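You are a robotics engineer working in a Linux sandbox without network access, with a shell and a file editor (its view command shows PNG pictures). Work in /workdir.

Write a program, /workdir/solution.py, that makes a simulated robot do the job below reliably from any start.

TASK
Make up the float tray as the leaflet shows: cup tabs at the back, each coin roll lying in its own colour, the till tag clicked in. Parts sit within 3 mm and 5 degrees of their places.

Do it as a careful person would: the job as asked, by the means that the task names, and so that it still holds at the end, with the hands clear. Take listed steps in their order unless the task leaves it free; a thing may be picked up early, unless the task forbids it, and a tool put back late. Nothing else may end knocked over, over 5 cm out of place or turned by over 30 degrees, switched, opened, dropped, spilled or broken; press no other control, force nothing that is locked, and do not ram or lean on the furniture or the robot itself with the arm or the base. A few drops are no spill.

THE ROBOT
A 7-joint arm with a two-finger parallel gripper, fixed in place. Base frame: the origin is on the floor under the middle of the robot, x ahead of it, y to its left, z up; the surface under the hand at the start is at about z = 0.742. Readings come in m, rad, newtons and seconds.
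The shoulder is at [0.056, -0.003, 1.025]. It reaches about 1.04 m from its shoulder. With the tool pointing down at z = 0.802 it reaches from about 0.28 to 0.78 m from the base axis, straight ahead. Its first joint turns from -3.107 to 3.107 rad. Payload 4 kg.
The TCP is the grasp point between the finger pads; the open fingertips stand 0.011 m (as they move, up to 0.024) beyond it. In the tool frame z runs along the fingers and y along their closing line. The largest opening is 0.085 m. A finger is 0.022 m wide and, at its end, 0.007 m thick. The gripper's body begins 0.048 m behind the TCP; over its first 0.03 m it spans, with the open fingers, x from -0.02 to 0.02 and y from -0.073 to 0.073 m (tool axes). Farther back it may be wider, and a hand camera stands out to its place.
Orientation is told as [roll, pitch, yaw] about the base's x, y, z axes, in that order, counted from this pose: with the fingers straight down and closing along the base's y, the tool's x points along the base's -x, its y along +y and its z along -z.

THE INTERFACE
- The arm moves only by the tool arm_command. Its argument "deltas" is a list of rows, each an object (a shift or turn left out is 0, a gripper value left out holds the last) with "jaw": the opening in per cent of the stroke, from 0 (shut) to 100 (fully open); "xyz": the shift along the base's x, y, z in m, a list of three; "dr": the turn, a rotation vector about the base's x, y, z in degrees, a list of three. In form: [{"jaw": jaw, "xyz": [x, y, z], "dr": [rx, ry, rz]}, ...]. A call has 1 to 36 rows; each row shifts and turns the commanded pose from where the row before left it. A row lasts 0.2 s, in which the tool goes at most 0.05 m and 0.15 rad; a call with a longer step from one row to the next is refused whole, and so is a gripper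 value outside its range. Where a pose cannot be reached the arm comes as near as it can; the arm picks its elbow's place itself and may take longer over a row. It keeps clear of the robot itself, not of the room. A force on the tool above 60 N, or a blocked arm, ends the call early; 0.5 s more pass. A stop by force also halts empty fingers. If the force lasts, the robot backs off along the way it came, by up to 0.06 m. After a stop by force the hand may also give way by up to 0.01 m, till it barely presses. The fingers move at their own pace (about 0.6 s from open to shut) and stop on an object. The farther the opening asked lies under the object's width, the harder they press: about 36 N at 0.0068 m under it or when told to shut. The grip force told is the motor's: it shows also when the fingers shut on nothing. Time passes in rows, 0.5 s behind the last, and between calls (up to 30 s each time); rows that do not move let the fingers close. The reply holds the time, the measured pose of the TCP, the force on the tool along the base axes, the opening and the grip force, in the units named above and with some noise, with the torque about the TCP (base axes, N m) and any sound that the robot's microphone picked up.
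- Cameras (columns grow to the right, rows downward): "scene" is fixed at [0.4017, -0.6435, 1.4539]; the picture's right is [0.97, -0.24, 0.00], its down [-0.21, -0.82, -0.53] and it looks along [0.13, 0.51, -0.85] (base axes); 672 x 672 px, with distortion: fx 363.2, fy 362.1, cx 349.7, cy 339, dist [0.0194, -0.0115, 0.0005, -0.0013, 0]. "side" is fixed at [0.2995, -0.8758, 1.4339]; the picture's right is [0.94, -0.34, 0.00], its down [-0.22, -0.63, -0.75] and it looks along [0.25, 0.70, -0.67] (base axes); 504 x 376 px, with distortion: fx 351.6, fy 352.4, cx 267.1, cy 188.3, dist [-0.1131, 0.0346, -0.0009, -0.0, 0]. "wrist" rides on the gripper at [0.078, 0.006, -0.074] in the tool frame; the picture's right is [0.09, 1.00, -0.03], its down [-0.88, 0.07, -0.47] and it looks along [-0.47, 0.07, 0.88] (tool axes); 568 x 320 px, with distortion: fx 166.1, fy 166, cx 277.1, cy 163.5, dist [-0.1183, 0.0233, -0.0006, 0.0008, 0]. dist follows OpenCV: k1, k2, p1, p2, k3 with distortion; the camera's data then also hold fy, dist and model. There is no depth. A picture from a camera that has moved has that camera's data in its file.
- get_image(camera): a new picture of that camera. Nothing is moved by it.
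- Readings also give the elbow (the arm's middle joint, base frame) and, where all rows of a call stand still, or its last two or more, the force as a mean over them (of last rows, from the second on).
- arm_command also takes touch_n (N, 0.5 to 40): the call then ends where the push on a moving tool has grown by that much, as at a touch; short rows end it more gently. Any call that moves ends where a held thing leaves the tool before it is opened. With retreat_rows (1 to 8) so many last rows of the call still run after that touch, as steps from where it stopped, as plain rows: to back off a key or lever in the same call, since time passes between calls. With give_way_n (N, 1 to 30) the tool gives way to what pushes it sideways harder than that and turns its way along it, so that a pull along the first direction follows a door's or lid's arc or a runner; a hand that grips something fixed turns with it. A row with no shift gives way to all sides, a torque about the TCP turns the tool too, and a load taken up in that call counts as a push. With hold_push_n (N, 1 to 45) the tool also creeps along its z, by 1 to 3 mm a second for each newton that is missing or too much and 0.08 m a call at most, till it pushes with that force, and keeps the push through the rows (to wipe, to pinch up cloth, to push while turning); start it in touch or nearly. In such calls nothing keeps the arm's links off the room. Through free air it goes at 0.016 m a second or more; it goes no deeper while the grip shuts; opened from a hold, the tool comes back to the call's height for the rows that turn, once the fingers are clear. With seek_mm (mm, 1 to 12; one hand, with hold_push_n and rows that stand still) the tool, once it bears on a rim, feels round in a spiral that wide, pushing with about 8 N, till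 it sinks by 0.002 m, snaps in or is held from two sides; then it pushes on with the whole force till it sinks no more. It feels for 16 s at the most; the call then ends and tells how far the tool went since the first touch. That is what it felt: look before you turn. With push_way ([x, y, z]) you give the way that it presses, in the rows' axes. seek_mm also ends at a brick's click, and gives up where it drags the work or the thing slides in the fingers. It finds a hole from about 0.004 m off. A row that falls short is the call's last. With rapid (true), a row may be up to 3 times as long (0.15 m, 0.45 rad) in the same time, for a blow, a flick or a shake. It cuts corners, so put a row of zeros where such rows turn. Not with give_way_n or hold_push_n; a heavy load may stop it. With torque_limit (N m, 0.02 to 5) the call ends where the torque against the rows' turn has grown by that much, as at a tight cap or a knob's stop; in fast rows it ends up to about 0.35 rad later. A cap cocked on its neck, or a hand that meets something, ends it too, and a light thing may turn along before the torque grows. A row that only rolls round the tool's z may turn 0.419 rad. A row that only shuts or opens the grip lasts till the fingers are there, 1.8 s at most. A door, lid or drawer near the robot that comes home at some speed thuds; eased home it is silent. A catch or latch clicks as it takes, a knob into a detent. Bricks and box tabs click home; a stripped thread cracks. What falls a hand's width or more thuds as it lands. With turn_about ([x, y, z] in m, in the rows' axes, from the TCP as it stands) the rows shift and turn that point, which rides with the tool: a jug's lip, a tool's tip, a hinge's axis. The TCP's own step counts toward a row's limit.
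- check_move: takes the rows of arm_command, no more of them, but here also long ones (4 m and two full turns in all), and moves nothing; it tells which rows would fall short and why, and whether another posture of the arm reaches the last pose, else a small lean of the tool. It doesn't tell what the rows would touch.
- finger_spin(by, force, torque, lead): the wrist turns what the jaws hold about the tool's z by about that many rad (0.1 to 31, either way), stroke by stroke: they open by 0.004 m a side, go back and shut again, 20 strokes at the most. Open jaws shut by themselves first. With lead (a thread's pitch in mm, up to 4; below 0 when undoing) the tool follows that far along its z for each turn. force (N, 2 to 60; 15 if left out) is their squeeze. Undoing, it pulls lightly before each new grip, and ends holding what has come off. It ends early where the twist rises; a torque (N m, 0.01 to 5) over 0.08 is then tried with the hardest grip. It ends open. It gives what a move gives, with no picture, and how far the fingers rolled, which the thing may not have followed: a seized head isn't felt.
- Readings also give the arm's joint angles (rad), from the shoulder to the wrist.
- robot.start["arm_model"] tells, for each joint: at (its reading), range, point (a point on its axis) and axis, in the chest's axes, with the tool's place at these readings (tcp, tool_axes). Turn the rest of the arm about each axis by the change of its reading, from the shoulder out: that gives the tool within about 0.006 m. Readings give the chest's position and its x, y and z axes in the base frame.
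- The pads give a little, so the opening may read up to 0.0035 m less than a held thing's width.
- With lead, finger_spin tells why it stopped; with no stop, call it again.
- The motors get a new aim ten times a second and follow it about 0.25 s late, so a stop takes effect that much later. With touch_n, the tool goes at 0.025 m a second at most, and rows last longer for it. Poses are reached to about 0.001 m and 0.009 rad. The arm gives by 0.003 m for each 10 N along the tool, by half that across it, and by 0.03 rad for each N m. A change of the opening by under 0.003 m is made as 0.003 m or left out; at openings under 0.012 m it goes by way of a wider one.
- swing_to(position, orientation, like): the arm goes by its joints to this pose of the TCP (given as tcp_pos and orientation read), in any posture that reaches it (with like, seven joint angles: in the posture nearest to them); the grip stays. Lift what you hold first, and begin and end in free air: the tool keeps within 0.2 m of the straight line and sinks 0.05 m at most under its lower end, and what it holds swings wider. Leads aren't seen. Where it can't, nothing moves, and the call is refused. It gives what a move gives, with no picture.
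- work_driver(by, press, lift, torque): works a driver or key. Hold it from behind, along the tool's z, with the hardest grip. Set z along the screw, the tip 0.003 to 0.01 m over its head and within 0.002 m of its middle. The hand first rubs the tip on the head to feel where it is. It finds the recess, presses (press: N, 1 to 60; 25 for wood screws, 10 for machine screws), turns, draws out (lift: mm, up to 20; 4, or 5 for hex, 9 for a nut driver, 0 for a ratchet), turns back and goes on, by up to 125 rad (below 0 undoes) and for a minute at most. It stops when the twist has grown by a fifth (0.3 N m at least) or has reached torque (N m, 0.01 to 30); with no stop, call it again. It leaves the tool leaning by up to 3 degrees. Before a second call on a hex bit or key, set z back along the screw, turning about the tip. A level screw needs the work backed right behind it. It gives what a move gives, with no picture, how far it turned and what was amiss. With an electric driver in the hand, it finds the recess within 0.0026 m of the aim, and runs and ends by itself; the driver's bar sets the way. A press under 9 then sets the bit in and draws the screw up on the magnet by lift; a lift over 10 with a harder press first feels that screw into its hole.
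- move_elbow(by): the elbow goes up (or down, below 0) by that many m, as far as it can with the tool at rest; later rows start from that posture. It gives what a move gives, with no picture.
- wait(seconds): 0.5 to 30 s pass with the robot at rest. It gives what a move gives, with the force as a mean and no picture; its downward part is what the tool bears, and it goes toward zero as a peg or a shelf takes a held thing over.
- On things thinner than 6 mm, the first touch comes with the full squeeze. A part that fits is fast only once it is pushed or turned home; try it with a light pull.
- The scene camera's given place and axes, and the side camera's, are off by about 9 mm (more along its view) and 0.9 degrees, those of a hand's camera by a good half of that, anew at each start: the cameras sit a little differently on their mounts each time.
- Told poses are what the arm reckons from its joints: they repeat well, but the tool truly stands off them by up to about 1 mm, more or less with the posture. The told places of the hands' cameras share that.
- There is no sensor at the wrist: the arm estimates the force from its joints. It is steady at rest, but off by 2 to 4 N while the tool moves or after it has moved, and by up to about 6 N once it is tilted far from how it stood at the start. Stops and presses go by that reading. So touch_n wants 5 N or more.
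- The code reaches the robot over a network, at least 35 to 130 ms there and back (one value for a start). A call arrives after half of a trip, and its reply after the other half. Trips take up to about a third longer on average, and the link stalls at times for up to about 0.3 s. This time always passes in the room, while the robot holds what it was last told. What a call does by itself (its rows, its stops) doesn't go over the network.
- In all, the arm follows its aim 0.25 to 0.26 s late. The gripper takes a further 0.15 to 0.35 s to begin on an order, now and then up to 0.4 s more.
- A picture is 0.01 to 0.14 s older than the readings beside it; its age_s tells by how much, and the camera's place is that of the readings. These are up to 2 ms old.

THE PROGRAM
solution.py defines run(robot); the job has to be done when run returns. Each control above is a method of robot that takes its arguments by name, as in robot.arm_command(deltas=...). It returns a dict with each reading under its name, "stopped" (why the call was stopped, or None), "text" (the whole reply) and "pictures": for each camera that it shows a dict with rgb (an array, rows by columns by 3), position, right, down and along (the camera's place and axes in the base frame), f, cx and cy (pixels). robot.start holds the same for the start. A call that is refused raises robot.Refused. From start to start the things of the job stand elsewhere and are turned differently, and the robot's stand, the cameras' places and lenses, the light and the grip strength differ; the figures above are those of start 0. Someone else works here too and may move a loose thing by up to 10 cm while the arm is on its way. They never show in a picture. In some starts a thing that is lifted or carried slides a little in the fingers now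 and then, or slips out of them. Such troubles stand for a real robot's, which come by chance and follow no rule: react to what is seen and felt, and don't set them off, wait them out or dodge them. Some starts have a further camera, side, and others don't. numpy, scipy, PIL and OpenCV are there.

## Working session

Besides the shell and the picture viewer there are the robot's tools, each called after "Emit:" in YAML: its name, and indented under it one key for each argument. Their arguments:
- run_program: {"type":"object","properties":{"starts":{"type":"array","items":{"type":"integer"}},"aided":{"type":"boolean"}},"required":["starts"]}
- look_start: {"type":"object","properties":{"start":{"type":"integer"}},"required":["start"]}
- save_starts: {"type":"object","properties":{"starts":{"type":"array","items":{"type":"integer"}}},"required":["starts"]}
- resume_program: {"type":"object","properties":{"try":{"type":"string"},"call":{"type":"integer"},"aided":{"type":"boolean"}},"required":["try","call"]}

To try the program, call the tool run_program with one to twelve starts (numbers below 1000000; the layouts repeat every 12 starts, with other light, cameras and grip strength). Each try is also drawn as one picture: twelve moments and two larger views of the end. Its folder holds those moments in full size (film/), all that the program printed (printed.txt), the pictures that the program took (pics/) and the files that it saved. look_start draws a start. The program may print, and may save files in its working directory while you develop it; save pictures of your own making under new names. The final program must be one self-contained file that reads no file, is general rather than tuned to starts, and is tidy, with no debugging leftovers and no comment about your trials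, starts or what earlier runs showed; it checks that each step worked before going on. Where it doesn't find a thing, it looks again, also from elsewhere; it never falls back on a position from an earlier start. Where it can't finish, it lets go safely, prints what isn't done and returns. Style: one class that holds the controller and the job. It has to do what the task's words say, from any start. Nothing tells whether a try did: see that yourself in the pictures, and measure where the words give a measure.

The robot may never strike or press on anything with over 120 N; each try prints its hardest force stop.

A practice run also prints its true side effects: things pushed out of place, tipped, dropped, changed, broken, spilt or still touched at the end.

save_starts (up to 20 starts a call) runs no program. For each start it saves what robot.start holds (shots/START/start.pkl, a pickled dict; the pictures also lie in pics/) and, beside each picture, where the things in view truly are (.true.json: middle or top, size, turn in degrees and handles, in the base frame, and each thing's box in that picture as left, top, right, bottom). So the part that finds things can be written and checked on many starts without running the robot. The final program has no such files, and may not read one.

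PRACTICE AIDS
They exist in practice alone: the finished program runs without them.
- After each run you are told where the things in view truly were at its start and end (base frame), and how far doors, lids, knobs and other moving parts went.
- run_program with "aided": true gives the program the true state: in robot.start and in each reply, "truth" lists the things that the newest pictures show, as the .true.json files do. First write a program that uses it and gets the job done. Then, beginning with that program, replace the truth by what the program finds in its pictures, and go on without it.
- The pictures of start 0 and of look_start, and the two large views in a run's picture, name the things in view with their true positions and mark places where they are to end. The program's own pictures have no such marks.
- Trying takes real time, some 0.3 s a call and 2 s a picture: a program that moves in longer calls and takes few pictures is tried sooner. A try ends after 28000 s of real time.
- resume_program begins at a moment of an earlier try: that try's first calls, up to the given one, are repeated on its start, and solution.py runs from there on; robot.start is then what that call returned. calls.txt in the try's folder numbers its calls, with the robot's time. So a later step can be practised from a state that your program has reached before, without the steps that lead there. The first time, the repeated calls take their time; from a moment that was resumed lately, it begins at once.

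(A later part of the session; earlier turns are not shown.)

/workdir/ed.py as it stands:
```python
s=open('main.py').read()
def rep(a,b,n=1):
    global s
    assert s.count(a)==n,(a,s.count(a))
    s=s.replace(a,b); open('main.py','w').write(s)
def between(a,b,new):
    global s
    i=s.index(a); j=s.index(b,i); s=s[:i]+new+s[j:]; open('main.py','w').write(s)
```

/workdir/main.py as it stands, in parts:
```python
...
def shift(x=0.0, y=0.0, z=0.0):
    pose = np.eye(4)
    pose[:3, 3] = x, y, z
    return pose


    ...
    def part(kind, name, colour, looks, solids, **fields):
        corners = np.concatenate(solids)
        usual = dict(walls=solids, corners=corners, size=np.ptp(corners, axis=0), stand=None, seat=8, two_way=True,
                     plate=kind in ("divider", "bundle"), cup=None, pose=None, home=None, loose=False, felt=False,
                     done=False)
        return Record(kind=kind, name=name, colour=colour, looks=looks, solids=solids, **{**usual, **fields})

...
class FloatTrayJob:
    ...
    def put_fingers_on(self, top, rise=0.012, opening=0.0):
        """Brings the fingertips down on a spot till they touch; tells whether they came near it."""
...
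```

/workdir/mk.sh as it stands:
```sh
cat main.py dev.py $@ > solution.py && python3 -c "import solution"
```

```bash
cd /workdir && sed -n 820,1220p main.py
```

```text
        return [(mask, top - height / 2, island(length, width, 2, 8))]

    def spot(self, part):
        """The likeliest pose of the part on which two views of the overview agree, as they do not on the leaflet."""
        best = (0.35 if part.plate else 0.25, None)
        solids = [np.maximum(solid, [-np.inf, -np.inf, part.plate * (part.size[2] - 8)]) for solid in part.solids]
        solids, looks = (solids, part.looks) if part.colour else ([part.stand - [0, 0, part.seat]], ("wood",))
        for view in self.overview:
            score, pose = self.scan(view, self.pattern(part, view), WORK_AREA, 0.003, np.radians(np.arange(-90, 90, 6)))
            pose = pose @ shift(z=part.seat * self.unit)
            areas = [self.silhouette(each, solids, pose) & each.clear for each in self.overview]
            shares = [resembles(each, looks)[area].mean() for each, area in zip(self.overview, areas)
                      if area.sum() > 30]
            score *= min(1.0, 0.5 + sorted(shares)[-2]) if len(shares) > 1 else 0.8
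            if score > best[0]:
                best = (score, self.refine(part, [view], pose, (3, 2))[0] if part.kind == "bundle" else pose)
        return best[1]

    def slot_dividers(self):
        """Expects the dividers that are still in the rack in the slots between the bundles."""
        bundles = [part.pose for part in self.parts
                   if part.kind == "bundle" and not part.loose and part.pose is not None]
        if not bundles:
            return
        middle = np.median([pose[:3, 3] for pose in bundles], 0)
        slots = []
        for pose in sorted((pose @ shift(y=k * 35 * self.unit) for pose in bundles for k in (1, -1)),
                           key=lambda pose: abs(apply(inverse(pose), middle)[1])):
            if all(abs((inverse(other) @ pose)[1, 3]) > 0.02 for other in slots + bundles):
                slots.append(pose @ shift(x=apply(inverse(pose), middle)[0]))
        slots = sorted(slots[:len(SLOTS)], key=lambda pose: distance(pose, self.tray))
        for part, pose in zip(self.parts, slots):
            if not part.loose:
                part.pose = pose

    def take_stock(self):
        """Notes from the overview where the parts are that have not been handled."""
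        waiting = [part for part in self.parts if not part.loose]
        for part in waiting:
            part.pose = None
        for part in sorted(waiting, key=lambda part: part.kind != "cup"):
            if part.kind != "divider":
                part.pose = self.spot(part)
        self.slot_dividers()
        for part in waiting:
            part.home = part.pose if part.home is None else part.home

    def survey(self):
        """Looks over the whole table, each time from other places than the time before."""
        aside = next(self.sidesteps)
        self.overview = [self.look_down(x, y + aside, height, lean=0.35) for x, y, height in SURVEY]
        self.take_stock()

    def part_sight(self, part, view, pose, pivot=np.eye(4)):
        if part.kind == "roll" and np.linalg.norm((pose - self.goal_of(part))[:3, 3]) < 0.035:
            pale = view.rgb.min(2)
            crest = self.silhouette(view, [slab(30, 8, part.size[2] - 1, part.size[2])], pose)
            contrast = np.minimum(pale / np.percentile(pale[crest], 30), 1)
            return self.sight(view, part.solids, contrast, pose, pivot=pivot)
        if part.colour:
            return self.sight(view, part.solids, purity(view, part.colour), pose, pivot=pivot)
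        x, _, z = (inverse(pose) @ view.camera)[:3, 3]
        if part.kind == "tag" and abs(x) > 0.2 * z:
            label = box(4, 4.01, -16.5, 16.5, 19, 45) * [np.sign(x), 1, 1]
            return self.sight(view, [label], -np.sqrt(view.rgb[..., 0]), pose, pivot=pivot)
        top = [slab(*part.size[:2], part.size[2] - 0.5, part.size[2])]
        return self.sight(view, top, view.rgb[..., 2], pose, ~bare(view), pivot, ~grow(~bare(view), 6))

    def between_bands(self, part, view, pose):
        """A roll's pose, moved along its axis to where its two white bands show, and how plainly they do."""
        slides = np.arange(-14, 14.1, 0.2)
        spots = np.array([[[slide + end * 0.38 * part.size[0] + beside, y, part.size[2] - 0.3]
                           for end in (-1, 1) for beside in (-3, 0, 3) for y in (-3, 0, 3)] for slide in slides])
        pixels = project(view.lens, apply(inverse(view.camera) @ pose @ zoom(self.unit), spots))
        ridges = sample(view.rgb.min(2), pixels, cv2.INTER_CUBIC).reshape(-1, 2, 3, 3).mean(3) @ [-0.5, 1, -0.5]
        plain = np.sqrt(np.maximum(ridges, 0)).mean(1) ** 2
        return pose @ shift(x=slides[plain.argmax()] * self.unit), plain.max()

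    def refine(self, part, views, pose, reaches=(6, 4, 2, 2)):
        """Fits an upright part to the views: its pose and the share of its outline that was found."""
        spread = [0.001 if part.kind == "divider" else 0.006, 0.006, 0.0005, 1e-5, 1e-5, 0.1]
        x, share, hits = align([self.part_sight(part, view, pose) for view in views], spread, reaches)
        return pose @ nudge(x), share if hits > 9 else 0.0

    def inspect(self, part):
        """Looks closely where the part should stand as it came; tells whether it does, and notes its pose."""
        hint = part.pose
        if hint is None:
            return False
        for _ in range(3):
            yaw = (heading(hint) - bearing(hint) + np.pi / 2) % np.pi - np.pi / 2 + bearing(hint)
            view = self.look_down(*hint[:2, 3], 0.20, yaw)
            area = around(hint, {"bundle": 0.14, "cup": 0.11}.get(part.kind, 0.07))
            score, pose = self.scan(view, self.pattern(part, view), area, 0.0015,
                                    np.radians(np.arange(-90, 90, 2 if part.kind == "divider" else 4)))
            if score < (0.7 if part.kind == "divider" else 0.3) or distance(pose, part.pose) > 0.05:
                return False
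            off, hint = inverse(pose) @ hint, pose
            if abs(off[1, 3]) < (0.006 if part.plate else 0.015) and abs(off[0, 3]) < 0.015:
                break
        ways = [pose] if part.two_way else [pose, pose @ turn(z=np.pi)]
        pose, share = max((self.refine(part, [view], way @ shift(z=part.seat * self.unit)) for way in ways),
                          key=lambda fit: fit[1])
        if share < 0.35:
            return False
        part.pose, part.views = pose, [view]
        if part.kind == "cup":
            return self.find_tab(part)
        beside = self.silhouette(view, [part.stand], hint) & ~self.silhouette(view, part.solids, pose)
        if coloured(view, "wood")[beside].mean() < 0.25:
            return False
        part.home = pose
        return True

    def find_tab(self, part):
        """Looks along a cup, so that a tab at its far end stands out beyond its body."""
        ways = sorted([part.pose, part.pose @ turn(z=np.pi)], key=lambda way: -np.cos(heading(way) - bearing(way)))
        for way, other, lean in ((*ways, 0.55), (*ways[::-1], 0.0)):
            view = self.look_down(*apply(way, [-0.05, 0, 0])[:2], 0.20, heading(ways[0]), lean)
            mask = coloured(view, part.colour)
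            body = grow(self.silhouette(view, part.solids[:1], way), 1)
            tab = self.silhouette(view, part.solids[1:], way)
            beyond = self.silhouette(view, [part.solids[1] + [0, 0, 14]], way) & ~grow(tab, 1)
            shares = [(mask & area & ~body).sum() / max(1, (area & ~body).sum()) for area in (tab, beyond)]
            if (tab & ~body & view.clear).any() and (shares[0] < 0.35 or shares[0] - shares[1] > 0.4):
                part.views.append(view)
                part.pose, share = self.refine(part, part.views, other if shares[0] < 0.35 else way)
                return share > 0.45
        return False

    def find(self, part):
        """Notes where the part is now, looking farther and farther afield; tells whether it was found."""
        if not part.loose:
            if self.inspect(part):
                return True
            self.survey()
            if self.inspect(part):
                return True
            part.loose = True
        doubtful = [(-0.18, None)]
        if part.pose is not None and self.locate(part, part.pose, doubtful):
            return True
        self.survey()
        hints = [self.spot(part) if part.colour else None, self.goal_of(part), part.home]
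        if part.pose is not None:
            hints += [shift(x, y) @ part.pose for x, y in ((-0.15, 0), (0, 0.2), (0, -0.2))]
        if any(self.locate(part, hint, doubtful) for hint in hints if hint is not None):
            return True
        pose = max(doubtful, key=lambda guess: guess[0])[1]
        part.pose = part.pose if pose is None else pose
        return pose is not None

    # ------------------------------------------------------------ finding a part that lies in any way

    def surroundings(self, part):
        """All that is known to stand on the table but this part."""
        if self.tray is None:
            return []
        things = blocks(self.tray, TRAY_WALLS, self.unit, ("black",))
        for colour, label in zip(CELLS, LABELS):
            things += blocks(self.tray, [label], self.unit, (colour, "white"))
        for other in self.parts:
            if other.stand is not None and other.home is not None:
                things += blocks(at_height(other.home, self.table), [other.stand], self.unit, ("wood",))
            if other is not part and other.pose is not None:
                things += blocks(other.pose, other.walls, self.unit, other.looks + ("white",) * (other.kind != "cup"))
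        return things

    def weigh(self, part, view, things):
        """Notes in the view how far off the known things are, and which pixels speak for the part or against it."""
        rays = self.lens.rays
        view.depth = (self.table - view.camera[2, 3]) / np.minimum(rays @ view.camera[2, :3], -0.01)
        kinds = [("table",)] + list({thing.looks for thing in things})
        owner = np.zeros(view.depth.shape, int)
        for thing in things:
            corners = box(*np.outer(thing.half, [-1, 1]).ravel())
            camera = inverse(thing.pose) @ view.camera
            flat = flatten(apply(inverse(camera), corners))
            window = np.nonzero(cv2.inRange(rays, (*flat.min(0), 1), (*flat.max(0), 1)))
            depth = entry(camera[:3, 3], rays[window] @ camera[:3, :3].T, corners)
            owner[window] = np.where(depth < view.depth[window], kinds.index(thing.looks), owner[window])
            view.depth[window] = np.minimum(depth, view.depth[window])
        matches = [grow(owner == k, 2) & resembles(view, looks) for k, looks in enumerate(kinds)]
        explained = grow(~grow(~matches[0], 2), 2) | np.any(matches[1:], 0)
        view.own = resembles(view, part.looks)
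        view.votes = np.where(view.own, np.where(explained, 0.0, 1.0), -1.0) * view.clear
        # patches too large for the part, such as the leaflet, say nothing
        patches, _ = ndimage.label(ndimage.binary_fill_holes(view.votes > 0))
        spots = rays * view.depth[..., None]
        for number, window in enumerate(ndimage.find_objects(patches), 1):
            patch = patches[window] == number
            if np.ptp(spots[window][patch], axis=0).max() > 1.2 * part.size.max() * self.unit + 0.04:
                view.votes[window][patch] = -0.1

    def votes_at(self, views, points):
        """The mean vote of the views that have a free sight of each point; a point hidden from all counts against."""
        total, count = -0.15, 0.5
        for view in views:
            seen = apply(inverse(view.camera), points)
            pixels = project(self.lens, seen)
            free = (seen[..., 2] < sample(view.depth, pixels, cv2.INTER_NEAREST) + 0.003) * sample(view.clear, pixels)
            total, count = total + free * sample(np.minimum(view.votes, 1.6 * view.votes), pixels), count + free
        return total / count

    def propose(self, part, views, middle):
        """Poses that put the part where the votes are for it, climbed to from many random beginnings."""
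        random, cell = np.random.default_rng(0), 0.003
        origin = np.array([middle[0] - 0.2, middle[1] - 0.2, self.table - 1.5 * cell])
        votes = self.votes_at(views, origin + cell * np.moveaxis(np.indices((134, 134, 46), np.float32), 0, -1))
        weight = ndimage.uniform_filter(np.maximum(votes, 0), 5).clip(0).ravel().astype(float) ** 0.7 + 1e-12
        centre = np.array([0, 0, part.size[2] / 2]) * self.unit
        inner = np.concatenate([random.dirichlet(np.full(len(solid), 1 / len(solid)), count) @ solid
                                for solid, count in zip(part.solids, (100, 25))]) * self.unit - centre
        faces = np.tile(np.concatenate([np.eye(3), -np.eye(3)]), (10, 1))
        outer = np.where(faces, faces * (part.size / 2 * self.unit + 0.007), inner[:60])
        points = np.concatenate([inner, outer])

        def merit(places, turns):
            spots = (points @ turns.as_matrix().transpose(0, 2, 1) + places[:, None] - origin) / cell
            values = ndimage.map_coordinates(votes, np.moveaxis(spots, -1, 0), order=1, cval=-1.5)
            sideways = 1.02 - abs(turns.as_matrix()[:, 2] @ faces.T)
            return values[:, :len(inner)].mean(1) - np.average(np.maximum(values[:, len(inner):], 0), 1, sideways)

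        def climb(turns, level=None):
            cells = np.unravel_index(random.choice(votes.size, len(turns), p=weight / weight.sum()), votes.shape)
            places = origin + cell * np.stack(cells, 1)
            places[:, 2] = level or places[:, 2]
            merits = merit(places, turns)
            for lap, stride in enumerate(np.geomspace(0.012, 0.001, 80 if level else 160)):
                if lap % 40 == 20:
                    keep = np.argsort(-merits)[:int(0.45 * len(merits))]
                    places, turns, merits = places[keep], turns[keep], merits[keep]
                steps = stride * random.normal(size=(len(merits), 6)) * (random.random((len(merits), 6)) < 0.45)
                moves, spins = turns.apply(steps[:, :3]), turns.apply(30 * steps[:, 3:])
                if level:
                    moves, spins = moves * [1, 1, 0], spins * [0, 0, 1]
                tried = places + moves, Rotation.from_rotvec(spins) * turns
                gained = merit(*tried)
                better = gained > merits
                places[better], merits[better] = tried[0][better], gained[better]
                turns = Rotation.from_quat(np.where(better[:, None], tried[1].as_quat(), turns.as_quat()))
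            return [nudge([*places[k], *turns[k].as_rotvec()]) for k in np.argsort(-merits)]

        lying, leaning = [], []
        for face in FACES[:3 if part.two_way else 6]:
            rest = self.at_rest(part, face) @ shift(*centre)
            spins = Rotation.from_rotvec(np.outer(random.uniform(-np.pi, np.pi, 250), [0, 0, 1]))
            lying.append(climb(spins * Rotation.from_matrix(rest[:3, :3]), rest[2, 3])[0])
        for pose in climb(Rotation.from_quat(random.normal(size=(1600, 4)))):
            if all(distance(pose, other) > 0.015 or abs(np.diag(inverse(other) @ pose)).min() < 0.95
                   for other in leaning):
                leaning.append(pose)
        flips = [np.eye(4)] + [turn(*axis) for axis in np.pi * np.eye(3)] * (not part.two_way)
        return [pose @ flip @ shift(*-centre) for pose in lying + leaning[:8 // len(flips) + 1] for flip in flips]

    def agreement(self, part, views, pose):
        """How well the pose covers the votes for the part, and nothing else; what would be hidden counts against it."""
        inside = area = beside = rim = 0
        for view in views:
            camera = zoom(1 / self.unit) @ inverse(pose) @ view.camera
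            shape = self.silhouette(view, part.solids, pose) & view.clear
            depth = entry(camera[:3, 3], self.lens.rays[shape] @ camera[:3, :3].T, part.corners)
            halo = grow(shape, 4) & ~grow(shape, 1)
            votes = np.where(depth < view.depth[shape] + 0.003, view.votes[shape], -0.2)
            inside, area = inside + votes.sum(), area + shape.sum()
            beside, rim = beside + (view.votes[halo] > 0).sum(), rim + halo.sum()
        return inside / max(area, 1) - beside / max(rim, 1)

    def at_rest(self, part, pose):
        """The pose, tipped over to lie on the table on its nearest face."""
        middle = shift(z=part.size[2] / 2 * self.unit)
        up = pose[2, :3]
        face = np.sign(up) * (abs(up) == abs(up).max())
        if part.kind == "cup":
            face = face + [0.24 * (face[2] < 0), 0, 0.08 * (face[2] == 0)]
        tipped = pose @ middle @ turn(*Rotation.align_vectors([up], [face])[0].as_rotvec()) @ inverse(middle)
        return shift(z=self.table - apply(tipped, part.corners * self.unit)[:, 2].min()) @ tipped

    def polish(self, part, views, pose, free):
        """Fits the part's outline to the views; unless it is free, it keeps its height and tilt."""
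        pivot = inverse(pose) @ shift(*apply(pose, [0, 0, part.size[2] / 2 * self.unit]))
        sights = [self.sight(view, part.solids, cv2.GaussianBlur(np.float32(view.own), (0, 0), 0.8), pose, pivot=pivot)
                  for view in views]
        slack = 1.0 if free else 1e-3
        x, _, _ = align(sights, [0.003, 0.003, 0.003 * slack, 0.08 * slack, 0.08 * slack, 0.08], [5, 3, 2])
        return pose @ pivot @ nudge(x) @ inverse(pivot)

    def right_way_up(self, part, views, pose):
        """Of the poses with the same outline, the one that suits the print, or else the most upright one."""
        pivot = shift(z=part.size[2] / 2 * self.unit)
        spins = {"roll": [np.arctan2(-pose[2, 1], pose[2, 2])], "cup": [0]}.get(part.kind, [0, np.pi])
        ways = [pose @ pivot @ turn(x=spin) @ inverse(pivot) for spin in spins]

        def printed(way):
            total = 0
            for view in views:
                x, y, _ = np.sign((inverse(way) @ view.camera)[:3, 3])
                label, text = box(4 * x, 4.1 * x, -16, 16, 29, 45), box(18 * y, 60 * y, 7 * y, 7.1 * y, 5, 60)
                patch = label if part.kind == "tag" else text
                total += (self.silhouette(view, [patch], way) & coloured(view, part.colour or "label")).sum()
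            return total

        return max(ways, key=printed if part.kind in ("bundle", "tag") else lambda way: way[2, 2])

    def recognise(self, part, views, hint):
        """The part's likeliest pose in these views, and its score. What leans on nothing has to lie on the table."""
        things = self.surroundings(part)
        for view in views:
            self.weigh(part, view, things)
        kin = [each for each in self.parts if each.looks == part.looks and each.kind == part.kind]
        seats = [self.goal_of(each) for each in kin if not each.done] + [each.home for each in kin if each.loose]
        seats = [pose for pose in seats if pose is not None and distance(pose, hint) < 0.17]
        if seats and not part.colour:
            pose, share = max((self.refine(part, views, seat, (3, 2)) for seat in seats), key=lambda fit: fit[1])
            if share > (0.3 if part.plate else 0.5):
                return pose, share
        guesses = [(pose, False) for pose in seats]
        for pose in [hint] + self.propose(part, views, hint[:2, 3]):
            pose = self.right_way_up(part, views, pose)
            guesses.append((self.at_rest(part, pose), False))
            if gap(blocks(pose, [part.corners], self.unit), things) < 0.008:
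                guesses.append((pose, True))
        poses = [self.polish(part, views, pose, free) for pose, free in guesses]
        scores = [self.agreement(part, views, pose) - 0.06 * free - 2 * max(0, distance(pose, hint) - 0.08)
                  for pose, (_, free) in zip(poses, guesses)]
        return self.right_way_up(part, views, poses[np.argmax(scores)]), max(scores)

    def locate(self, part, hint, doubtful):
        """Looks at a spot from several sides; tells whether the part lies thereabouts, and notes its pose.

        Poses that are not sure enough are added to doubtful with their scores.
        """
        for near in (0.05, 0.09):
            if part.kind == "roll" and distance(hint, self.goal_of(part)) < 0.08 and self.see_seat(part):
                return True
            views = [self.look_down(*pulled_in(shift(x, y) @ hint, 0.36, 0.68)[:2, 3], height, bearing(hint) / 2, lean)
                     for x, y, height, lean in RING]
            if distance(hint, self.tray) < 0.15 and not self.follow_tray(views[0]):
                self.refind_tray()
            pose, score = self.recognise(part, views, hint)
            if score > 0.06 and distance(pose, hint) < near:
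                part.pose = pose
                return not self.near_seat(part) or self.see_seat(part) or part.kind != "roll"
            doubtful.append((score, pose))
            if score < -0.33:
                break
            hint = pose
        return False

    # ------------------------------------------------------------ choosing a grip

    def usual_grips(self, part):
        """Grips by the first handle, leaning in the plane of the pads.

        The tool goes in at entry and shuts at final, both in the part's frame. Between the two, the lower finger
        raises a plate that lies aslant or flat.
        """
        point, axis, width = part.handles[0]
        width, height, depth = np.multiply([width, part.size[2], part.size[2] - point[2]], self.unit)
        up = np.copysign(1, part.pose[2, 1])
        foot, slant = shift(y=-up * width / 2), np.arcsin(min(1, abs(part.pose[2, 1])))
        swings = [swing for swing in (0, 0.25, 0.5, 0.8) if swing <= part.plate * slant]
        for side, lean, swing in product((0, np.pi), LEANS, swings):
            tool = (shift(*np.multiply(point, self.unit)) @ shift(z=0.006 * abs(lean) * (part.kind != "roll"))
                    @ CLOSING[axis] @ turn(z=side) @ turn(y=lean) @ shift(z=FINGERTIP) @ DOWN)
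            raised = foot @ turn(x=-up * swing) @ inverse(foot)
            for spare in (0.009 if part.kind == "roll" else 0.013, 0.005):
                opening = max(0.013, (width + spare / 2 + depth * np.sin(swing)) / np.cos(swing) + spare / 2)
                edge = apply(foot, [0, 0, height])
                under = edge - apply(raised, edge - [0, up * (opening - width - spare) / 2 * (swing > 0), 0])
                yield Record(entry=shift(*under) @ raised @ tool, final=raised @ tool, held=inverse(tool), width=width,
                             opening=opening, shut=0, effort=abs(lean) + 2 * swing ** 2 + 0.5 * (spare < 0.006))

    def other_grips(self, part):
        """Grips by the other handles, gentle and never deeper than the part's underside."""
        lowest = apply(part.pose, part.corners * self.unit)[:, 2].min() + 0.0005
        for rank, (point, axis, width) in enumerate(part.handles[1:]):
            width *= self.unit
            for side, lean in product((0, np.pi), np.radians(np.arange(0, 360, 15))):
                tool = (part.pose @ shift(*np.multiply(point, self.unit)) @ CLOSING[axis] @ turn(z=side) @ turn(y=lean)
                        @ shift(z=fingertip(width) - 0.007) @ DOWN)
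                tips = apply(tool, [[-0.011, 0, fingertip(width)], [0.011, 0, fingertip(width)]])[:, 2].min()
                tool = inverse(part.pose) @ shift(z=max(0, lowest - tips)) @ tool
                for spare in (0.013, 0.006):
                    yield Record(entry=tool, final=tool, held=inverse(tool), width=width, shut=width - 0.004,
                                 opening=np.clip(width + spare, 0.013, WIDE_OPEN),
                                 effort=0.15 * rank + 0.5 * (spare < 0.01))

    @staticmethod
    def strain(tool, opening, things):
        """How awkward a tool pose is; infinite if the arm cannot take it or the hand has no room there."""
        tilt = np.arccos(np.clip(-tool[2, 2], -1, 1))
        wrist = tool @ shift(z=-HAND_LENGTH)
        if tilt > 1.15 or wrist_twist(tool) > 2.85 - tilt / 2 or wrist[0, 3] > max(0.70, tool[0, 3] + 0.02):
            return np.inf
        if not (within_reach(tool) and within_reach(shift(z=0.035) @ tool) and wrist_bend(tool) < 1.9):
            return np.inf
        room = gap(hand(tool, opening), things)
        return np.inf if room < -0.003 else tilt ** 2 + 0.1 * wrist_twist(tool) ** 2 + 400 * max(0, 0.0005 - room)

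    def find_table_edge(self):
```

```bash
cd /workdir && sed -n 1220,1600p main.py; cat dev.py
```

```text
    def find_table_edge(self):
        """The table's front edge to the right of the robot, as a pose whose x runs in over the table, or None."""
        if self.table_edge is None:
            view = self.look_down(0.20, -0.48, 0.24, -1.3, 0.1)
            top = resembles(view, ("table",)) & ~grow(abs(cv2.Laplacian(cv2.blur(view.val, (3, 3)), -1)) > 0.03, 1)
            step = [(0, 20, -110, 110, 1.0), (-20, 0, -110, 110, -1.0)]
            score, pose = self.scan(view, [(top, 0, step)], (0.04, 0.36, -0.60, -0.36), 0.002,
                                    np.radians(np.arange(-30, 30, 2)))
            strip = [box(0, 50, -100, 100, -0.01, 0)]
            unlike = np.linalg.norm(view.rgb - np.median(view.rgb[self.silhouette(view, strip, pose)], 0), axis=2)
            sight = self.sight(view, strip, -np.minimum(unlike, 0.15), pose, ~top)
            x, _, hits = align([sight], [0.004, 1e-5, 1e-5, 1e-5, 1e-5, 0.02], [6, 4, 3])
            self.table_edge = pose @ nudge(x) if score > 0.25 and hits > 12 else None
        return self.table_edge

    def rests(self, part, things):
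        """Poses from which the part is easier to take: a plate jutting over the table's edge, the others upright."""
        if part.plate:
            if self.find_table_edge() is None:
                return []
            foot = self.table_edge @ shift(x=0.8 * part.size[2] * self.unit - 0.006)
            return [self.at_rest(part, foot @ turn(y=-np.pi / 2) @ turn(z=k * np.pi / 2)) for k in (1, -1)]
        homes = [each.home[:2, 3] for each in self.parts if each.kind == "cup" and each.home is not None]
        homes.append(self.tray[:2, 3] - [0.15, 0])
        spots = [shift(*(a + b) / 2, self.table) for a, b in combinations_with_replacement(homes, 2)]
        spot = max(spots, key=lambda spot: min(0.1, gap(blocks(spot, [slab(0.001, 0.001, 0, 0.1)]), things))
                   - 0.2 * abs(distance(spot, shift(*SHOULDER)) - 0.56))
        faces = FACES[:1] if part.pose[2, 2] > -0.6 else FACES[1:5]
        return [self.at_rest(part, spot @ turn(z=yaw) @ face)
                for yaw in np.radians(np.arange(0, 360, 30)) for face in faces]

    def table_top(self):
        edge = shift(0.1, 0, self.table) if self.table_edge is None else self.table_edge
        return blocks(edge, [box(0, 1, -2, 2, -0.05, 0)])

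    def plan(self, part):
        """The easiest grip, with the rest that it takes the part to if not to the tray; None if there is none."""
        others, table = self.surroundings(part), self.table_top()
        things = others + table
        beside = things + blocks(part.pose, part.walls, self.unit)
        options = []
        for grip in self.usual_grips(part):
            effort = grip.effort + self.strain(part.pose @ grip.entry, grip.opening, beside if part.loose else table)
            if effort < min([np.inf] + [option[0] for option in options]):
                effort += self.strain(self.placing_pose(part, grip.held), grip.width, things if part.loose else table)
                options.append((effort, grip, None))
        if not any(option[0] < 1.6 + part.plate for option in options):
            grips = [(grip.effort + self.strain(part.pose @ grip.entry, grip.opening, beside), grip)
                     for grip in self.other_grips(part)]
            grips.sort(key=lambda each: each[0])
            for (effort, grip), rest in product(grips[:40], self.rests(part, others)):
                effort += 1.5 + self.strain(rest @ inverse(grip.held), grip.opening, things) + 0.1 * abs(heading(rest))
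                options.append((effort, grip, rest))
        effort, grip, rest = min(options, key=lambda option: option[0], default=(np.inf, None, None))
        return Record(**vars(grip), rest=rest) if effort < np.inf else None

    # ------------------------------------------------------------ handling parts

    def holds(self, part):
        return max(0.0008, part.grip.width - 0.006) < self.reply["gripper_width"] < part.grip.width + 0.004

    def pick(self, part, grip):
        """Takes the part and notes its pose in the tool's frame; tells whether it is held."""
        depth = FINGERTIP - apply(inverse(grip.entry), part.corners * self.unit)[:, 2].min()
        back = min(depth, 0.04) + 0.012
        if not self.travel(part.pose @ grip.entry @ shift(z=-back), grip.opening):
            return False
        if not part.loose:
            view = self.look()
            _, share = self.refine(part, [view], part.pose, (3, 2))
            joint, joint_share = self.refine(part, part.views + [view], part.pose, (3, 2))
            if share < 0.3 or joint_share < 0.7 * share:
                return False
            part.pose = joint
        entry, final = part.pose @ grip.entry, part.pose @ grip.final
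        self.settle(entry @ shift(z=0.006 - back))
        self.go(entry, step=0.003, touch_n=7)
        if (inverse(entry) @ self.tool)[2, 3] > -0.003:
            if not np.allclose(entry, final):
                self.go(final, step=0.004)
            part.grip, part.loose, part.felt, part.done = grip, True, False, False
            self.jaws(grip.shut)
            if self.holds(part):
                off = inverse(self.tool) @ final
                part.held = shift(off[0, 3], 0, off[2, 3]) @ turn(y=rotvec(off)[1]) @ grip.held
                self.carrying = part
                self.go(shift(z=0.03) @ self.aim, step=0.008)
                return True
            self.jaws(grip.opening)
        self.go(self.aim @ shift(z=-back), step=0.01)
        return False

    def let_go(self, spare):
        self.carrying = None
        self.jaws(max(0.013, self.reply["gripper_width"] + spare))
        self.go(self.aim @ shift(z=-0.03), step=0.006)

    def set_down(self, part, rest):
        """Puts the held part down by feel."""
        tool = rest @ inverse(part.held)
        if self.travel(shift(z=0.025) @ tool):
            self.settle(shift(z=0.022) @ tool)
        if self.go(at_height(self.aim, tool[2, 3] - 0.001), step=0.003, touch_n=7) or (self.tool - tool)[2, 3] < 0.004:
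            part.pose = at_height(part.pose, rest[2, 3])
        self.let_go(part.grip.opening - part.grip.width)

    def measure_divider(self, part):
        """Finds the far end of the held divider against the dark tray."""
        part.held = part.held @ turn(z=np.pi * (part.held[0, 0] < 0))
        over = self.aim
        along = np.arange(20, 150, 0.25)
        for back in (0.055, 0.10, 0.015):
            self.go(over @ part.held @ shift(x=-back) @ inverse(part.held))
            view = self.look()
            to_camera = inverse(view.camera) @ view.tool @ part.held @ zoom(self.unit)
            lines = np.array([[[x, y, part.size[2]] for x in along] for y in (-0.7, 0, 0.7, -8, 8)])
            light = sample(np.where(self.lens.sharp, view.val, 1), project(self.lens, apply(to_camera, lines)))
            edge, flanks = light[:3].mean(0), light[3:].min(0)
            ends = np.flatnonzero((edge < (np.percentile(edge, 85) + np.percentile(flanks, 20)) / 2))
            if len(ends) and ends[0] > 16 and flanks[ends[0] - 16] < 0.55:
                part.held = part.held @ shift(x=(along[ends[0]] - part.size[0] / 2) * self.unit)
                break
        return view

    def check_hold(self, part, view):
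        """Corrects the part's pose in the hand by this view."""
        pivot = inverse(part.held) @ shift(z=FINGERTIP - 0.006)
        sight = self.part_sight(part, view, view.tool @ part.held, pivot)
        spread = [0.003, 5e-4, 0.002, 0.004, 0.04, 0.004] if part.colour else [5e-4, 5e-4, 1e-4, 1e-4, 1e-3, 0.004]
        x, share, hits = align([sight], spread, [8, 5, 3, 2])
        if share > 0.4 and hits > 15:
            part.held = part.held @ pivot @ nudge(x * [1, 0, 1, 1, 1, 1]) @ inverse(pivot)

    def placing_pose(self, part, held):
        goal = self.goal_of(part)
        ways = [goal, goal @ turn(z=np.pi)] if part.two_way else [goal]
        pose = min((way @ inverse(held) for way in ways), key=wrist_twist)
        if part.kind == "roll":
            # only the thin tips of the fingers fit between a roll and its cup
            tips = apply(pose, [[-0.011, 0, FINGERTIP], [0.011, 0, FINGERTIP]])[:, 2].min()
            pose = shift(z=self.table + CUP_RIM * self.unit - 0.004 - tips) @ pose
        return pose

    def press_home(self, part):
        """Presses down; on the tag harder each time, till the click is heard."""
        rest = [{"xyz": [0, 0, 0]}] * 8
        for force in (12, 25, 42) if part.kind == "tag" else (12,):
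            self.note(self.robot.arm_command(deltas=rest, hold_push_n=force, push_way=[0, 0, -1]))
            if self.clicked:
                break
        self.note(self.robot.arm_command(deltas=rest, hold_push_n=2, push_way=[0, 0, -1]))
        self.aim = self.tool.copy()

    def lower_in(self, part, rise, aside):
        """Lowers the part by feel, taking up the arm's error on the last stretch; returns how far it fell short."""
        pose = aside @ self.placing_pose(part, part.held)
        self.settle(shift(z=rise) @ pose)
        if self.go(shift(z=0.007) @ pose, step=0.003, touch_n=7):
            if part.kind == "roll":
                view = self.look()
                part.held = inverse(view.tool) @ self.between_bands(part, view, view.tool @ part.held)[0]
                pose = aside @ self.placing_pose(part, part.held)
            if part.colour:
                self.aim = self.tool.copy()
            self.go(shift(z=0 if part.colour else -0.002) @ pose, step=0.002, touch_n=7)
        return (self.tool - pose)[2, 3]

    def place(self, part):
        """Carries the held part to the tray and sets it in; tells whether it went in, and holds on to it if not."""
        rise, entered = np.multiply(LOWERING[part.kind], self.unit)
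        self.travel(shift(z=rise) @ self.placing_pose(part, part.held), stay_high=True)
        for attempt, (dx, dy) in enumerate(PROBES):
            if part.kind == "divider":
                self.go(shift(z=rise + 0.01) @ self.placing_pose(part, part.held))
            view = self.measure_divider(part) if part.kind == "divider" else self.look()
            if part.kind != "roll":
                self.check_hold(part, view)
            if attempt == 1 or (attempt == 0 and self.tray_shift(view) is None):
                self.refind_tray()
                self.travel(shift(z=rise) @ self.placing_pose(part, part.held), stay_high=True)
            self.clicked = False
            short = self.lower_in(part, rise, shift(*apply(turn(z=heading(self.aim)), [dx * MM, dy * MM, 0])))
            if short < entered:
                if part.kind == "tag":
                    self.press_home(part)
                part.felt = self.clicked if part.kind == "tag" else short < 0.002
                self.let_go(0.0014 if part.kind == "roll" else 0.003)
                return True
            self.go(shift(z=rise + 0.02 - short) @ self.aim, step=0.01)
        return False

    def put_fingers_on(self, top, rise=0.012, opening=0.0):
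        """Brings the fingertips down on a spot till they touch; tells whether they came near it."""
        tips = min((top @ turn(z=side) @ DOWN for side in (0, np.pi)), key=wrist_twist)
        tips[:3, :3] = lean_to_reach(shift(z=0.06) @ tips)[:3, :3]
        tool = tips @ shift(z=-fingertip(opening))
        if not self.travel(shift(z=rise + 0.008) @ tool, opening):
            return False
        self.settle(shift(z=rise) @ tool)
        self.go(shift(z=-0.004) @ tool, step=0.001, touch_n=5)
        return True

    def lift_off(self):
        """Ends a push, in which the arm has moved its aim by itself."""
        self.aim = self.tool.copy()
        self.go(shift(z=0.012) @ self.aim, step=0.002)
        self.aim = self.tool.copy()

    def press_in(self, part):
        """Presses on a part that shows in its place; tells by the click or the fingers' height whether it is home."""
        self.clicked = False
        if not self.put_fingers_on(part.pose @ shift(z=part.size[2] * self.unit), 0.03):
            return False
        self.press_home(part)
        part.pose = at_height(part.pose, apply(self.tool, [0, 0, FINGERTIP])[2] - part.size[2] * self.unit)
        self.lift_off()
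        return self.clicked or self.misfit(part)[0][2] < 0.0025

    def centre_roll(self, part):
        """Sets the fingertips astride a roll in its cup and slides it to its place, making up for the arm's give."""
        offset, angles = self.misfit(part)
        way, cup = -offset[:2], self.cup_offset(part)
        in_cup, width = offset[:2] - cup / 2, part.size[2] * self.unit
        if np.linalg.norm(in_cup) < 0.7 * np.linalg.norm(cup):
            # a cup that has slid along with its roll is brought back with it
            way = way / 2 - 0.75 * cup
        room = CUP_MOUTH * self.unit - 2 * (abs(in_cup[1]) + 0.0132)
        opening = min(0.8 * width, room) * (room > 0.013)
        if not self.put_fingers_on(part.pose @ shift(z=(width + np.sqrt(width ** 2 - opening ** 2)) / 2), 0.012, opening):
            return
        goal = shift(*self.tray[:3, :2] @ way) @ self.tool @ turn(z=angles[2])
        self.go(shift(z=-0.002) @ self.aim, step=0.001)
        for _ in range(3):
            aim = shift(*(goal - self.tool)[:2, 3]) @ self.aim @ turn(z=heading(inverse(self.tool) @ goal))
            if not self.go(aim, step=0.0007, touch_n=25) or distance(goal, self.tool) < 0.0004:
                break
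        self.go(self.tool, step=0.001)
        self.go(shift(z=0.014) @ self.aim, step=0.003)

    def drag_clear(self, part):
        """Draws a part that cannot be gripped to where it has more room and is nearer."""
        things = self.surroundings(part)
        middle = apply(part.pose, [0, 0, part.size[2] / 2 * self.unit])

        def merit(way):
            room = sum(min(0.04, gap(blocks(shift(*way * k) @ part.pose, part.walls, self.unit), things))
                       for k in (0.4, 1))
            return room - 0.3 * abs(distance(shift(*middle + way), shift(*SHOULDER)) - 0.55)

        way = max((apply(turn(z=angle), [0.04, 0, 0]) for angle in np.radians(np.arange(0, 360, 20))), key=merit)
        above = apply(zoom(1 / self.unit) @ inverse(part.pose), middle + [0, 0, 0.2])
        drop = min(0.2, *(entry(above, -part.pose[2, :3], wall) * self.unit for wall in part.walls))
        if self.put_fingers_on(shift(*middle + [0, 0, 0.2 - drop]) @ turn(z=heading(part.pose))):
            self.go(shift(*way) @ self.aim, step=0.003, hold_push_n=5)
            self.lift_off()

    # ------------------------------------------------------------ the job

    def misfit(self, part):
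        """How far the part is shifted and turned from its place."""
        off = inverse(self.goal_of(part)) @ part.pose
        return off[:3, 3], rotvec(off @ turn(z=np.pi * (part.two_way and off[0, 0] < 0)))

    def near_seat(self, part):
        offset, angles = self.misfit(part)
        play = {"bundle": (0.025, 0.007, 0.005), "roll": (0.016, 0.012, 0.008), "tag": (0.005, 0.005, 0.012)}
        askew = 0.3 if part.kind == "roll" else 0.15
        return all(abs(offset) < play.get(part.kind, 0.005)) and all(abs(angles) < askew)

    def see_seat(self, part):
        """Looks down on the part's place in the tray; tells whether the part shows there, and notes its pose."""
        goal = self.goal_of(part)
        view = self.look_down(*apply(goal, [0.05 if part.kind == "tag" else 0.01, 0, 0])[:2], 0.2, heading(goal))
        self.follow_tray(view)
        pose, share = self.refine(part, [view], self.goal_of(part), (8, 5, 3, 2))
        if part.kind == "roll":
            pose, plain = self.between_bands(part, view, pose)
            share *= plain > 0.12
        if share <= 0.33:
            return False
        part.pose = pose
        if part.cup:
            pose, share = self.refine(part.cup, [view], self.goal_of(part.cup), (4, 3, 2))
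            part.cup.pose = pose if share > 0.4 else part.cup.pose
        return True

    def sits_true(self, part, tolerance):
        """Whether the part is close enough to its place; a roll has to suit both its cell and its cup."""
        (offset, angles), cup = self.misfit(part), self.cup_offset(part)
        worst = np.linalg.norm([offset[:2] + cup / 2, offset[:2] - cup / 2, 0.7 * cup], axis=1).max()
        return not part.colour or (worst < tolerance and abs(angles[2]) < 28 * tolerance)

    def work_on(self, part, tolerance):
        """Does the next thing that a part of known pose needs; tells whether its pose is still known afterwards."""
        if self.near_seat(part):
            if not part.felt:
                part.felt = part.kind in ("cup", "roll") or self.press_in(part)
            part.done = part.felt and self.sits_true(part, tolerance)
            if part.done:
                return True
            if part.kind == "roll":
                self.centre_roll(part)
                return self.see_seat(part)
        grip, source = self.plan(part), part.pose
        if grip is None:
            part.loose = True
            self.drag_clear(part)
        elif self.pick(part, grip):
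            if grip.rest is None and self.place(part):
                return (part.kind == "tag" and part.felt) or self.see_seat(part)
            self.set_down(part, grip.rest if grip.rest is not None else self.way_back(part, source))
        return False

    def way_back(self, part, source):
        """Where a part that would not go in can be put down."""
        if part.stand is not None and part.home is not None:
            rests = [part.home @ turn(z=side) for side in (0, np.pi)]
        else:
            rests = self.rests(part, self.surroundings(part))
        return min(rests, key=lambda rest: self.strain(rest @ inverse(part.held), part.grip.width, self.table_top()),
                   default=source)

    def fit(self, part, known):
        """Works on a part till it sits in its place, or cannot be found, or the tries are used up."""
        for attempt in range(12):
            if part.done or self.reply["t"] > PATIENCE or not (known or self.find(part)):
                return
            try:
                known = self.work_on(part, (0.0014 if part.cup else 0.0018) + 0.0001 * attempt)
            except self.Slipped:
                known = False

    def review(self, parts):
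        """Looks again at fitted parts, and puts right those that have been knocked since."""
        for part in parts:
            if part.done and part.colour:
                seen = self.see_seat(part)
                part.done = seen and self.sits_true(part, 0.0024)
                self.fit(part, seen)

    def make_up_tray(self):
        self.take_posture()
        if not any(self.calibrate(spot) for spot in SURVEY):
            print("The float tray was not found.")
            return
        dividers, bundles, cups, rolls, tag = ([part for part in self.parts if part.kind == kind]
                                               for kind in ("divider", "bundle", "cup", "roll", "tag"))
        for step in (dividers, bundles, cups[:3], cups[3:], rolls, tag):
            if step[0] is not bundles[0] and step[0] is not cups[3]:
                self.survey()
            slips = self.slips
            for part in step + step:
                self.fit(part, False)
            self.review(rolls if step is tag and self.slips > slips else step)
            if not all(part.done for part in step):
                return

    def clear_hand(self):
        """Puts down whatever is still held and lifts the hand away."""
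        with suppress(self.Slipped, self.robot.Refused):
            if self.carrying:
                self.set_down(self.carrying, self.way_back(self.carrying, self.carrying.home))
        with suppress(self.Slipped, self.robot.Refused):
            self.go(lean_to_reach(at_height(self.aim, max(self.aim[2, 3], self.table + 0.2))))

    def run(self):
        try:
            self.make_up_tray()
        except Exception as trouble:
            print(f"Stopped early: {trouble!r}")
        self.clear_hand()
        missing = [part.name for part in self.parts if not part.done]
        print("Not done: " + ", ".join(missing) if missing else "The float tray is made up.")


def run(robot):
    FloatTrayJob(robot).run()


# ======== DEV WRAPPER ========
import pickle as _pk, time as _tm, traceback as _tb
import warnings as _w; _w.filterwarnings('ignore', 'Gimbal')
_LOG = []; _REC = []; _ST = dict(depth=0, pic=0, call=0, t=0, ov={}, views={})
def _f(a):
    if isinstance(a, np.ndarray) and a.shape == (4, 4):
        b = a @ DOWN if a[2, 2] < -0.3 else a
        e = Rotation.from_matrix(b[:3, :3]).as_euler('xyz', degrees=True)
        return '<%.1f %.1f %.1f|%.1f %.1f %.1f>' % (*a[:3, 3] * 1000, *e)
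    if isinstance(a, np.ndarray): return np.array2string(a, precision=4, suppress_small=True, max_line_width=300) if a.size < 16 else 'arr'
    if isinstance(a, Record): return getattr(a, 'name', None) or ('v%s' % a.n if hasattr(a, 'n') else 'v%s' % getattr(a.view, 'n', '?') if hasattr(a, 'view') else '{' + ' '.join(k + '=' + _f(v) for k, v in vars(a).items()) + '}')
    if isinstance(a, (list, tuple)): return '[' + ' '.join(map(_f, a[:8])) + ']'
    if isinstance(a, (float, np.floating)): return '%.4g' % a
    return str(a)
def _log(s): _LOG.append('%4d %6.1f ' % (_ST['call'], _ST['t']) + ' ' * _ST['depth'] + s)
class _Robot:
    def __init__(s, r): s._r = r; s.start = r.start; s.Refused = r.Refused; _REC.append(('start', {}, r.start))
    def __getattr__(s, name):
        def call(**kw):
            if _ST['call'] == globals().get('_CAP', 1300) and not _ST.get('capped'): _ST['capped'] = 1; raise KeyboardInterrupt('cap')
            rep = getattr(s._r, name)(**kw); _ST['call'] += 1; _ST['t'] = rep.get('t', _ST['t'])
            _REC.append((name, kw, {**rep, 'pictures': {c: {k: v for k, v in p.items() if k != 'rgb'} for c, p in rep['pictures'].items()}}))
            g = {k: v for k, v in kw.items() if k != 'deltas'}
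            tr = rep.get('truth')
            if tr: _ST.setdefault('truth', {}).update({e['name']: e for e in (tr['things'] if isinstance(tr, dict) and 'things' in tr else tr)})
            known = ('t', 'tcp_pos', 'orientation', 'contact_force', 'wrist_torque', 'gripper_width', 'grip_force', 'joint angles', 'elbow', 'chest position', 'chest axes', "joints allow a turn about the tool's z of", 'taken')
            extra = [l for l in rep['text'].split('\n') if l.split(':')[0] not in known]
            if name != 'get_image' and (g or extra or rep['stopped'] or len(kw.get('deltas', [])) == 1):
                _log('* %s %s p=%s F=%s w=%s g=%s %s' % (name[:5], _f(list(g.values())), rep.get('tcp_pos'), rep.get('contact_force'), rep.get('gripper_width'), rep.get('grip_force'), ('!! ' + ' / '.join(extra)) if extra else ''))
            return rep
        return call
def _save(self): _ST['views'][_ST['call']] = _pk.dumps({k: v for k, v in vars(self).items() if k in ('told_mount', 'mount_error', 'table', 'table_colour', 'unit', 'tray', 'table_edge')} | dict(done=[p.name for p in self.parts if p.done], ps=[{k: getattr(p, k) for k in ('pose', 'home', 'loose')} for p in self.parts]))
def _wrap(cls, name):
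    fn = getattr(cls, name)
    def w(self, *a, **k):
        _ST['depth'] += 1
        try: r = fn(self, *a, **k)
        except FloatTrayJob.Slipped:
            _log('SLIPPED in %s(%s) %s' % (name, ' '.join(map(_f, a)), _f(getattr(a[0], 'pose', '')) if a else '')); _save(self); raise
        except Exception:
            if name == 'make_up_tray': _log(_tb.format_exc())
            raise
        finally: _ST['depth'] -= 1
        if name in ('look', 'look_fixed'):
            if r is not None: r.n = _ST['call']
            return r
        d = self.__dict__.pop('debug', None)
        if name == 'recognise' and r is not None:
            for v in a[1]: _ST['ov'].setdefault(v.n, {})['rec'] = (outline(v.lens, a[0].solids, inverse(v.camera) @ r[0] @ zoom(self.unit), 5)[1], None)
        _log('%s(%s) -> %s %s' % (name, ' '.join(map(_f, a)), _f(r), '' if d is None else 'DBG ' + _f(d)))
        if name in ('fit', 'calibrate', 'pick', 'survey', 'work_on', 'locate'): _save(self)
        if name == 'calibrate': _log('CAL tray %s unit %.4f mount %s f %.0f' % (_f(self.tray), self.unit * 1000, _f(self.mount_error), self.lens.f[0]))
        return r
    setattr(cls, name, w)
_QUIET = 'Slipped __init__ note go settle travel jaws hand_mask look_down sight silhouette scan goal_of pattern part_sight grasp_of holds placing_pose run free_level keep_elbow_up surroundings weigh votes_at propose agreement at_rest polish right_way_up usual_grips other_grips strain table_top top_of misfit near_seat rests move_tray cup_offset sits_true slot_dividers take_stock'.split()
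for _n, _v in list(vars(FloatTrayJob).items()):
    if callable(_v) and _n not in _QUIET + globals().get('_MORE', []): _wrap(FloatTrayJob, _n)
_align = align
def align(sights, spread, reaches):
    r = _align(sights, spread, reaches)
    if list(reaches) == [5, 3, 2] and len(sights) > 1: return r
    _log('  align %s x=%s share=%.2f n=%d' % (_f(sights), np.array2string(r[0] * 1000, precision=1, suppress_small=True, max_line_width=300), r[1], r[2]))
    for s in sights:
        if hasattr(s.view, 'n'):
            _ST['ov'].setdefault(s.view.n, {})[(len(s.solids), len(s.solids[0]), round(float(np.ptp(s.solids[0][:, 0]))))] = (outline(s.view.lens, s.solids, s.place(r[0]), 5)[1], find_edges(s, s.place(r[0]), 2)[1])
    return r
_NAMES = dict(purple='two pound', red='one pound', yellow='fifty pence', green='twenty pence', blue='ten pence', orange='two pence', teal='five pound note', brown='ten pound note', violet='twenty pound note', pink='gift')
def _audit(job):
    if 'truth' not in _ST or type(job.robot._r).__name__ == 'Replay': return
    _ST['truth'] = {}
    job.robot.get_image(camera='scene'); job.look_down(*apply(job.tray, [0.03, -0.16, 0])[:2], 0.16, heading(job.tray), 0.0)
    T = _ST['truth']; tray = job.tray.copy(); tray[:2, 3] = T['float tray']['centre'][:2]; tray = tray @ shift(x=7.5 * job.unit); out = []
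    for p in job.parts:
        if p.colour:
            e = [v for k, v in T.items() if k.startswith(_NAMES[p.colour]) and p.kind in k]
            if e:
                d = (apply(inverse(tray), e[0]['centre']) - (np.array(p.goal) + [0, 0, p.size[2] / 2]) * job.unit) * 1000
                y = (e[0]['yaw'] - np.degrees(heading(tray)) + 45) % 90 - 45
                out.append('%s%s %.1f %.1f %.0f y%.0f%s' % (p.colour[:3], p.kind[0].upper(), *d, y, ' !!!' if np.hypot(*d[:2]) > 2.9 or abs(y) > 4 or abs(d[2]) > 4.5 else ''))
    _log('AUDIT tray off %s | ' % _f((tray - job.tray)[:2, 3] * 1000) + ' | '.join(out))
def run(robot):
    rb = _Robot(robot)
    if '_STATE' in globals():
        st = rb.wait(seconds=0.5); rb.start = {**st, 'pictures': rb.get_image(camera='wrist')['pictures']}
    job = FloatTrayJob(rb); _ST['job'] = job
    if '_STATE' in globals():
        st = _pk.loads(_STATE); done = st.pop('done'); [vars(p).update(q) for p, q in zip(job.parts, st.pop('ps', []))]; vars(job).update(st)
        for p in job.parts: p.done = p.name in done
    try: globals().get('_experiment', FloatTrayJob.run)(job)
    except BaseException: _log(_tb.format_exc()); print(_tb.format_exc()[-200:])
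    try: _audit(job)
    except Exception: _log(_tb.format_exc())
    _log('cpu %.0f' % _tm.process_time())
    open('log.txt', 'w').write('\n'.join(_LOG) + '\n')
    _pk.dump(_ST['ov'], open('ov.pkl', 'wb')); _pk.dump(_ST['views'], open('state.pkl', 'wb'))
    if type(robot).__name__ != 'Replay': _pk.dump(_REC, open('rec.pkl', 'wb'))
```

```bash
cd /workdir && python3 - <<'E'
from ed import *
rep("""        if not self.put_fingers_on(part.pose @ shift(z=(width + np.sqrt(width ** 2 - opening ** 2)) / 2), 0.012, opening):
            return
""","""        shoulders = part.pose @ shift(z=(width + np.sqrt(width ** 2 - opening ** 2)) / 2)
        if not self.put_fingers_on(shoulders, opening=opening):
            return
""")
E
sh mk.sh && awk 'length>120{print FILENAME": "FNR}' main.py; python3 -m pyflakes main.py 2>&1 | head; cat ex5.py; cat sm.sh
```

```text
python3.13: No module named pyflakes
_CAP=1000
def _wiggle(job, part, way, angle, force, frac):
    D = part.size[2] * job.unit; opening = max(0.013, frac * D)
    top = part.pose @ shift(z=(D + np.sqrt(D * D - opening ** 2)) / 2)
    tips = min((top @ turn(z=side) @ DOWN for side in (0, np.pi)), key=wrist_twist)
    tool = tips @ shift(z=-fingertip(opening))
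    if not job.travel(shift(z=0.02) @ tool, opening=opening): return False
    job.settle(shift(z=0.012) @ tool)
    job.go(shift(z=-0.004) @ tool, step=0.001, touch_n=5)
    _log('TOUCH %s' % _f(inverse(tool) @ job.tool))
    n = int(np.linalg.norm(way) / 0.0007) + 2
    rows = [{"xyz": (way / n).tolist(), "dr": [0, 0, float(np.degrees(angle / n))]}] * n + [{"xyz": [0, 0, 0]}]
    if force > 3: job.note(job.robot.arm_command(deltas=[{"xyz": [0, 0, 0]}] * 5 + rows, hold_push_n=force))
    else: job.note(job.robot.arm_command(deltas=[{"xyz": [0, 0, -force / 3000]}] * 3 + rows, touch_n=30))
    _log('END %s' % _f(inverse(shift(*way) @ tool) @ job.tool))
    job.aim = job.tool.copy()
    job.go(shift(z=0.012) @ job.aim, step=0.002)
    return True
def _experiment(job):
    job.take_posture()
    any(job.calibrate(s) for s in SURVEY)
    rng = np.random.default_rng(int(job.unit * 1e9))
    job.survey()
    cups, rolls = job.parts[7:13], job.parts[13:19]
    for p in [job.parts[0], job.parts[3]] + cups: job.fit(p, False)
    job.survey()
    st = job.sits_true; job.sits_true = lambda p, t: True
    for p in rolls: job.fit(p, False)
    def meas(r, c):
        goal = job.goal_of(c)
        v = job.look_down(*apply(goal, [0.01, 0, 0])[:2], 0.2, heading(goal)); x = job.tray_shift(v)
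        if x is not None and np.hypot(*x[:2]) > 0.0015: job.follow_tray(v)
        cp = job.refine(c, [v], goal, (8, 5, 3, 2))[0]
        rp = job.between_bands(r, v, job.refine(r, [v], job.goal_of(r), (8, 5, 3, 2))[0])[0]
        r.pose, c.pose = rp, cp
        f = lambda p: [*(inverse(goal) @ p)[:2, 3] * 1000, np.degrees(heading(inverse(goal) @ p))]
        return np.array(f(rp) + f(cp) + list(x[:2] * 1000 if x is not None else (9, 9)))
    for r, c in zip(rolls, cups):
        if not (r.done and c.done): continue
        m = meas(r, c)
        for k in range(5):
            force, amp = [(6, .7), (10, .7), (2, .7), (6, .8), (2, .8), (10, .8)][rng.integers(6)]
            tgt = np.array([rng.uniform(-2, 2), -np.sign(m[1]) * rng.uniform(0.3, 2.2), rng.uniform(-2, 2)]); d = tgt - m[:3]
            way = job.tray[:3, :2] @ d[:2] / 1000
            if not _wiggle(job, r, way, np.radians(d[2]), force, amp): continue
            n = meas(r, c)
            _log('WIG %s %d %.1f ' % (r.colour, force, amp) + ' '.join('%.2f' % x for x in (*d, *(n - m), *n)))
            m = n
#!/bin/sh
# sm.sh NNN: summary of all starts of a run
for d in runs/$1_*; do echo "== $d $(tail -1 $d/printed.txt | cut -c1-90)"; grep -E "INJECT|SLIPPED in work_on|Error|Interrupt|drag_clear\(|set_down\(|place.*False" $d/log.txt | sed -E -e 's/ +/ /g' -e 's/^ ?([0-9]+) [0-9.]+/\1/' -e 's/SLIPPED in work_on\(([a-z0-9 ]+) 0.*/slip:\1/' -e 's/INJECT.*/INJ/' -e 's/ <.*//' -e 's/ ->.*//' | head -40 | tr '\n' ';'; echo; grep AUDIT $d/log.txt | tr '|' '\n' | grep -E '!!!|AUDIT' | head -6 | tr '\n' '|'; echo; done
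```

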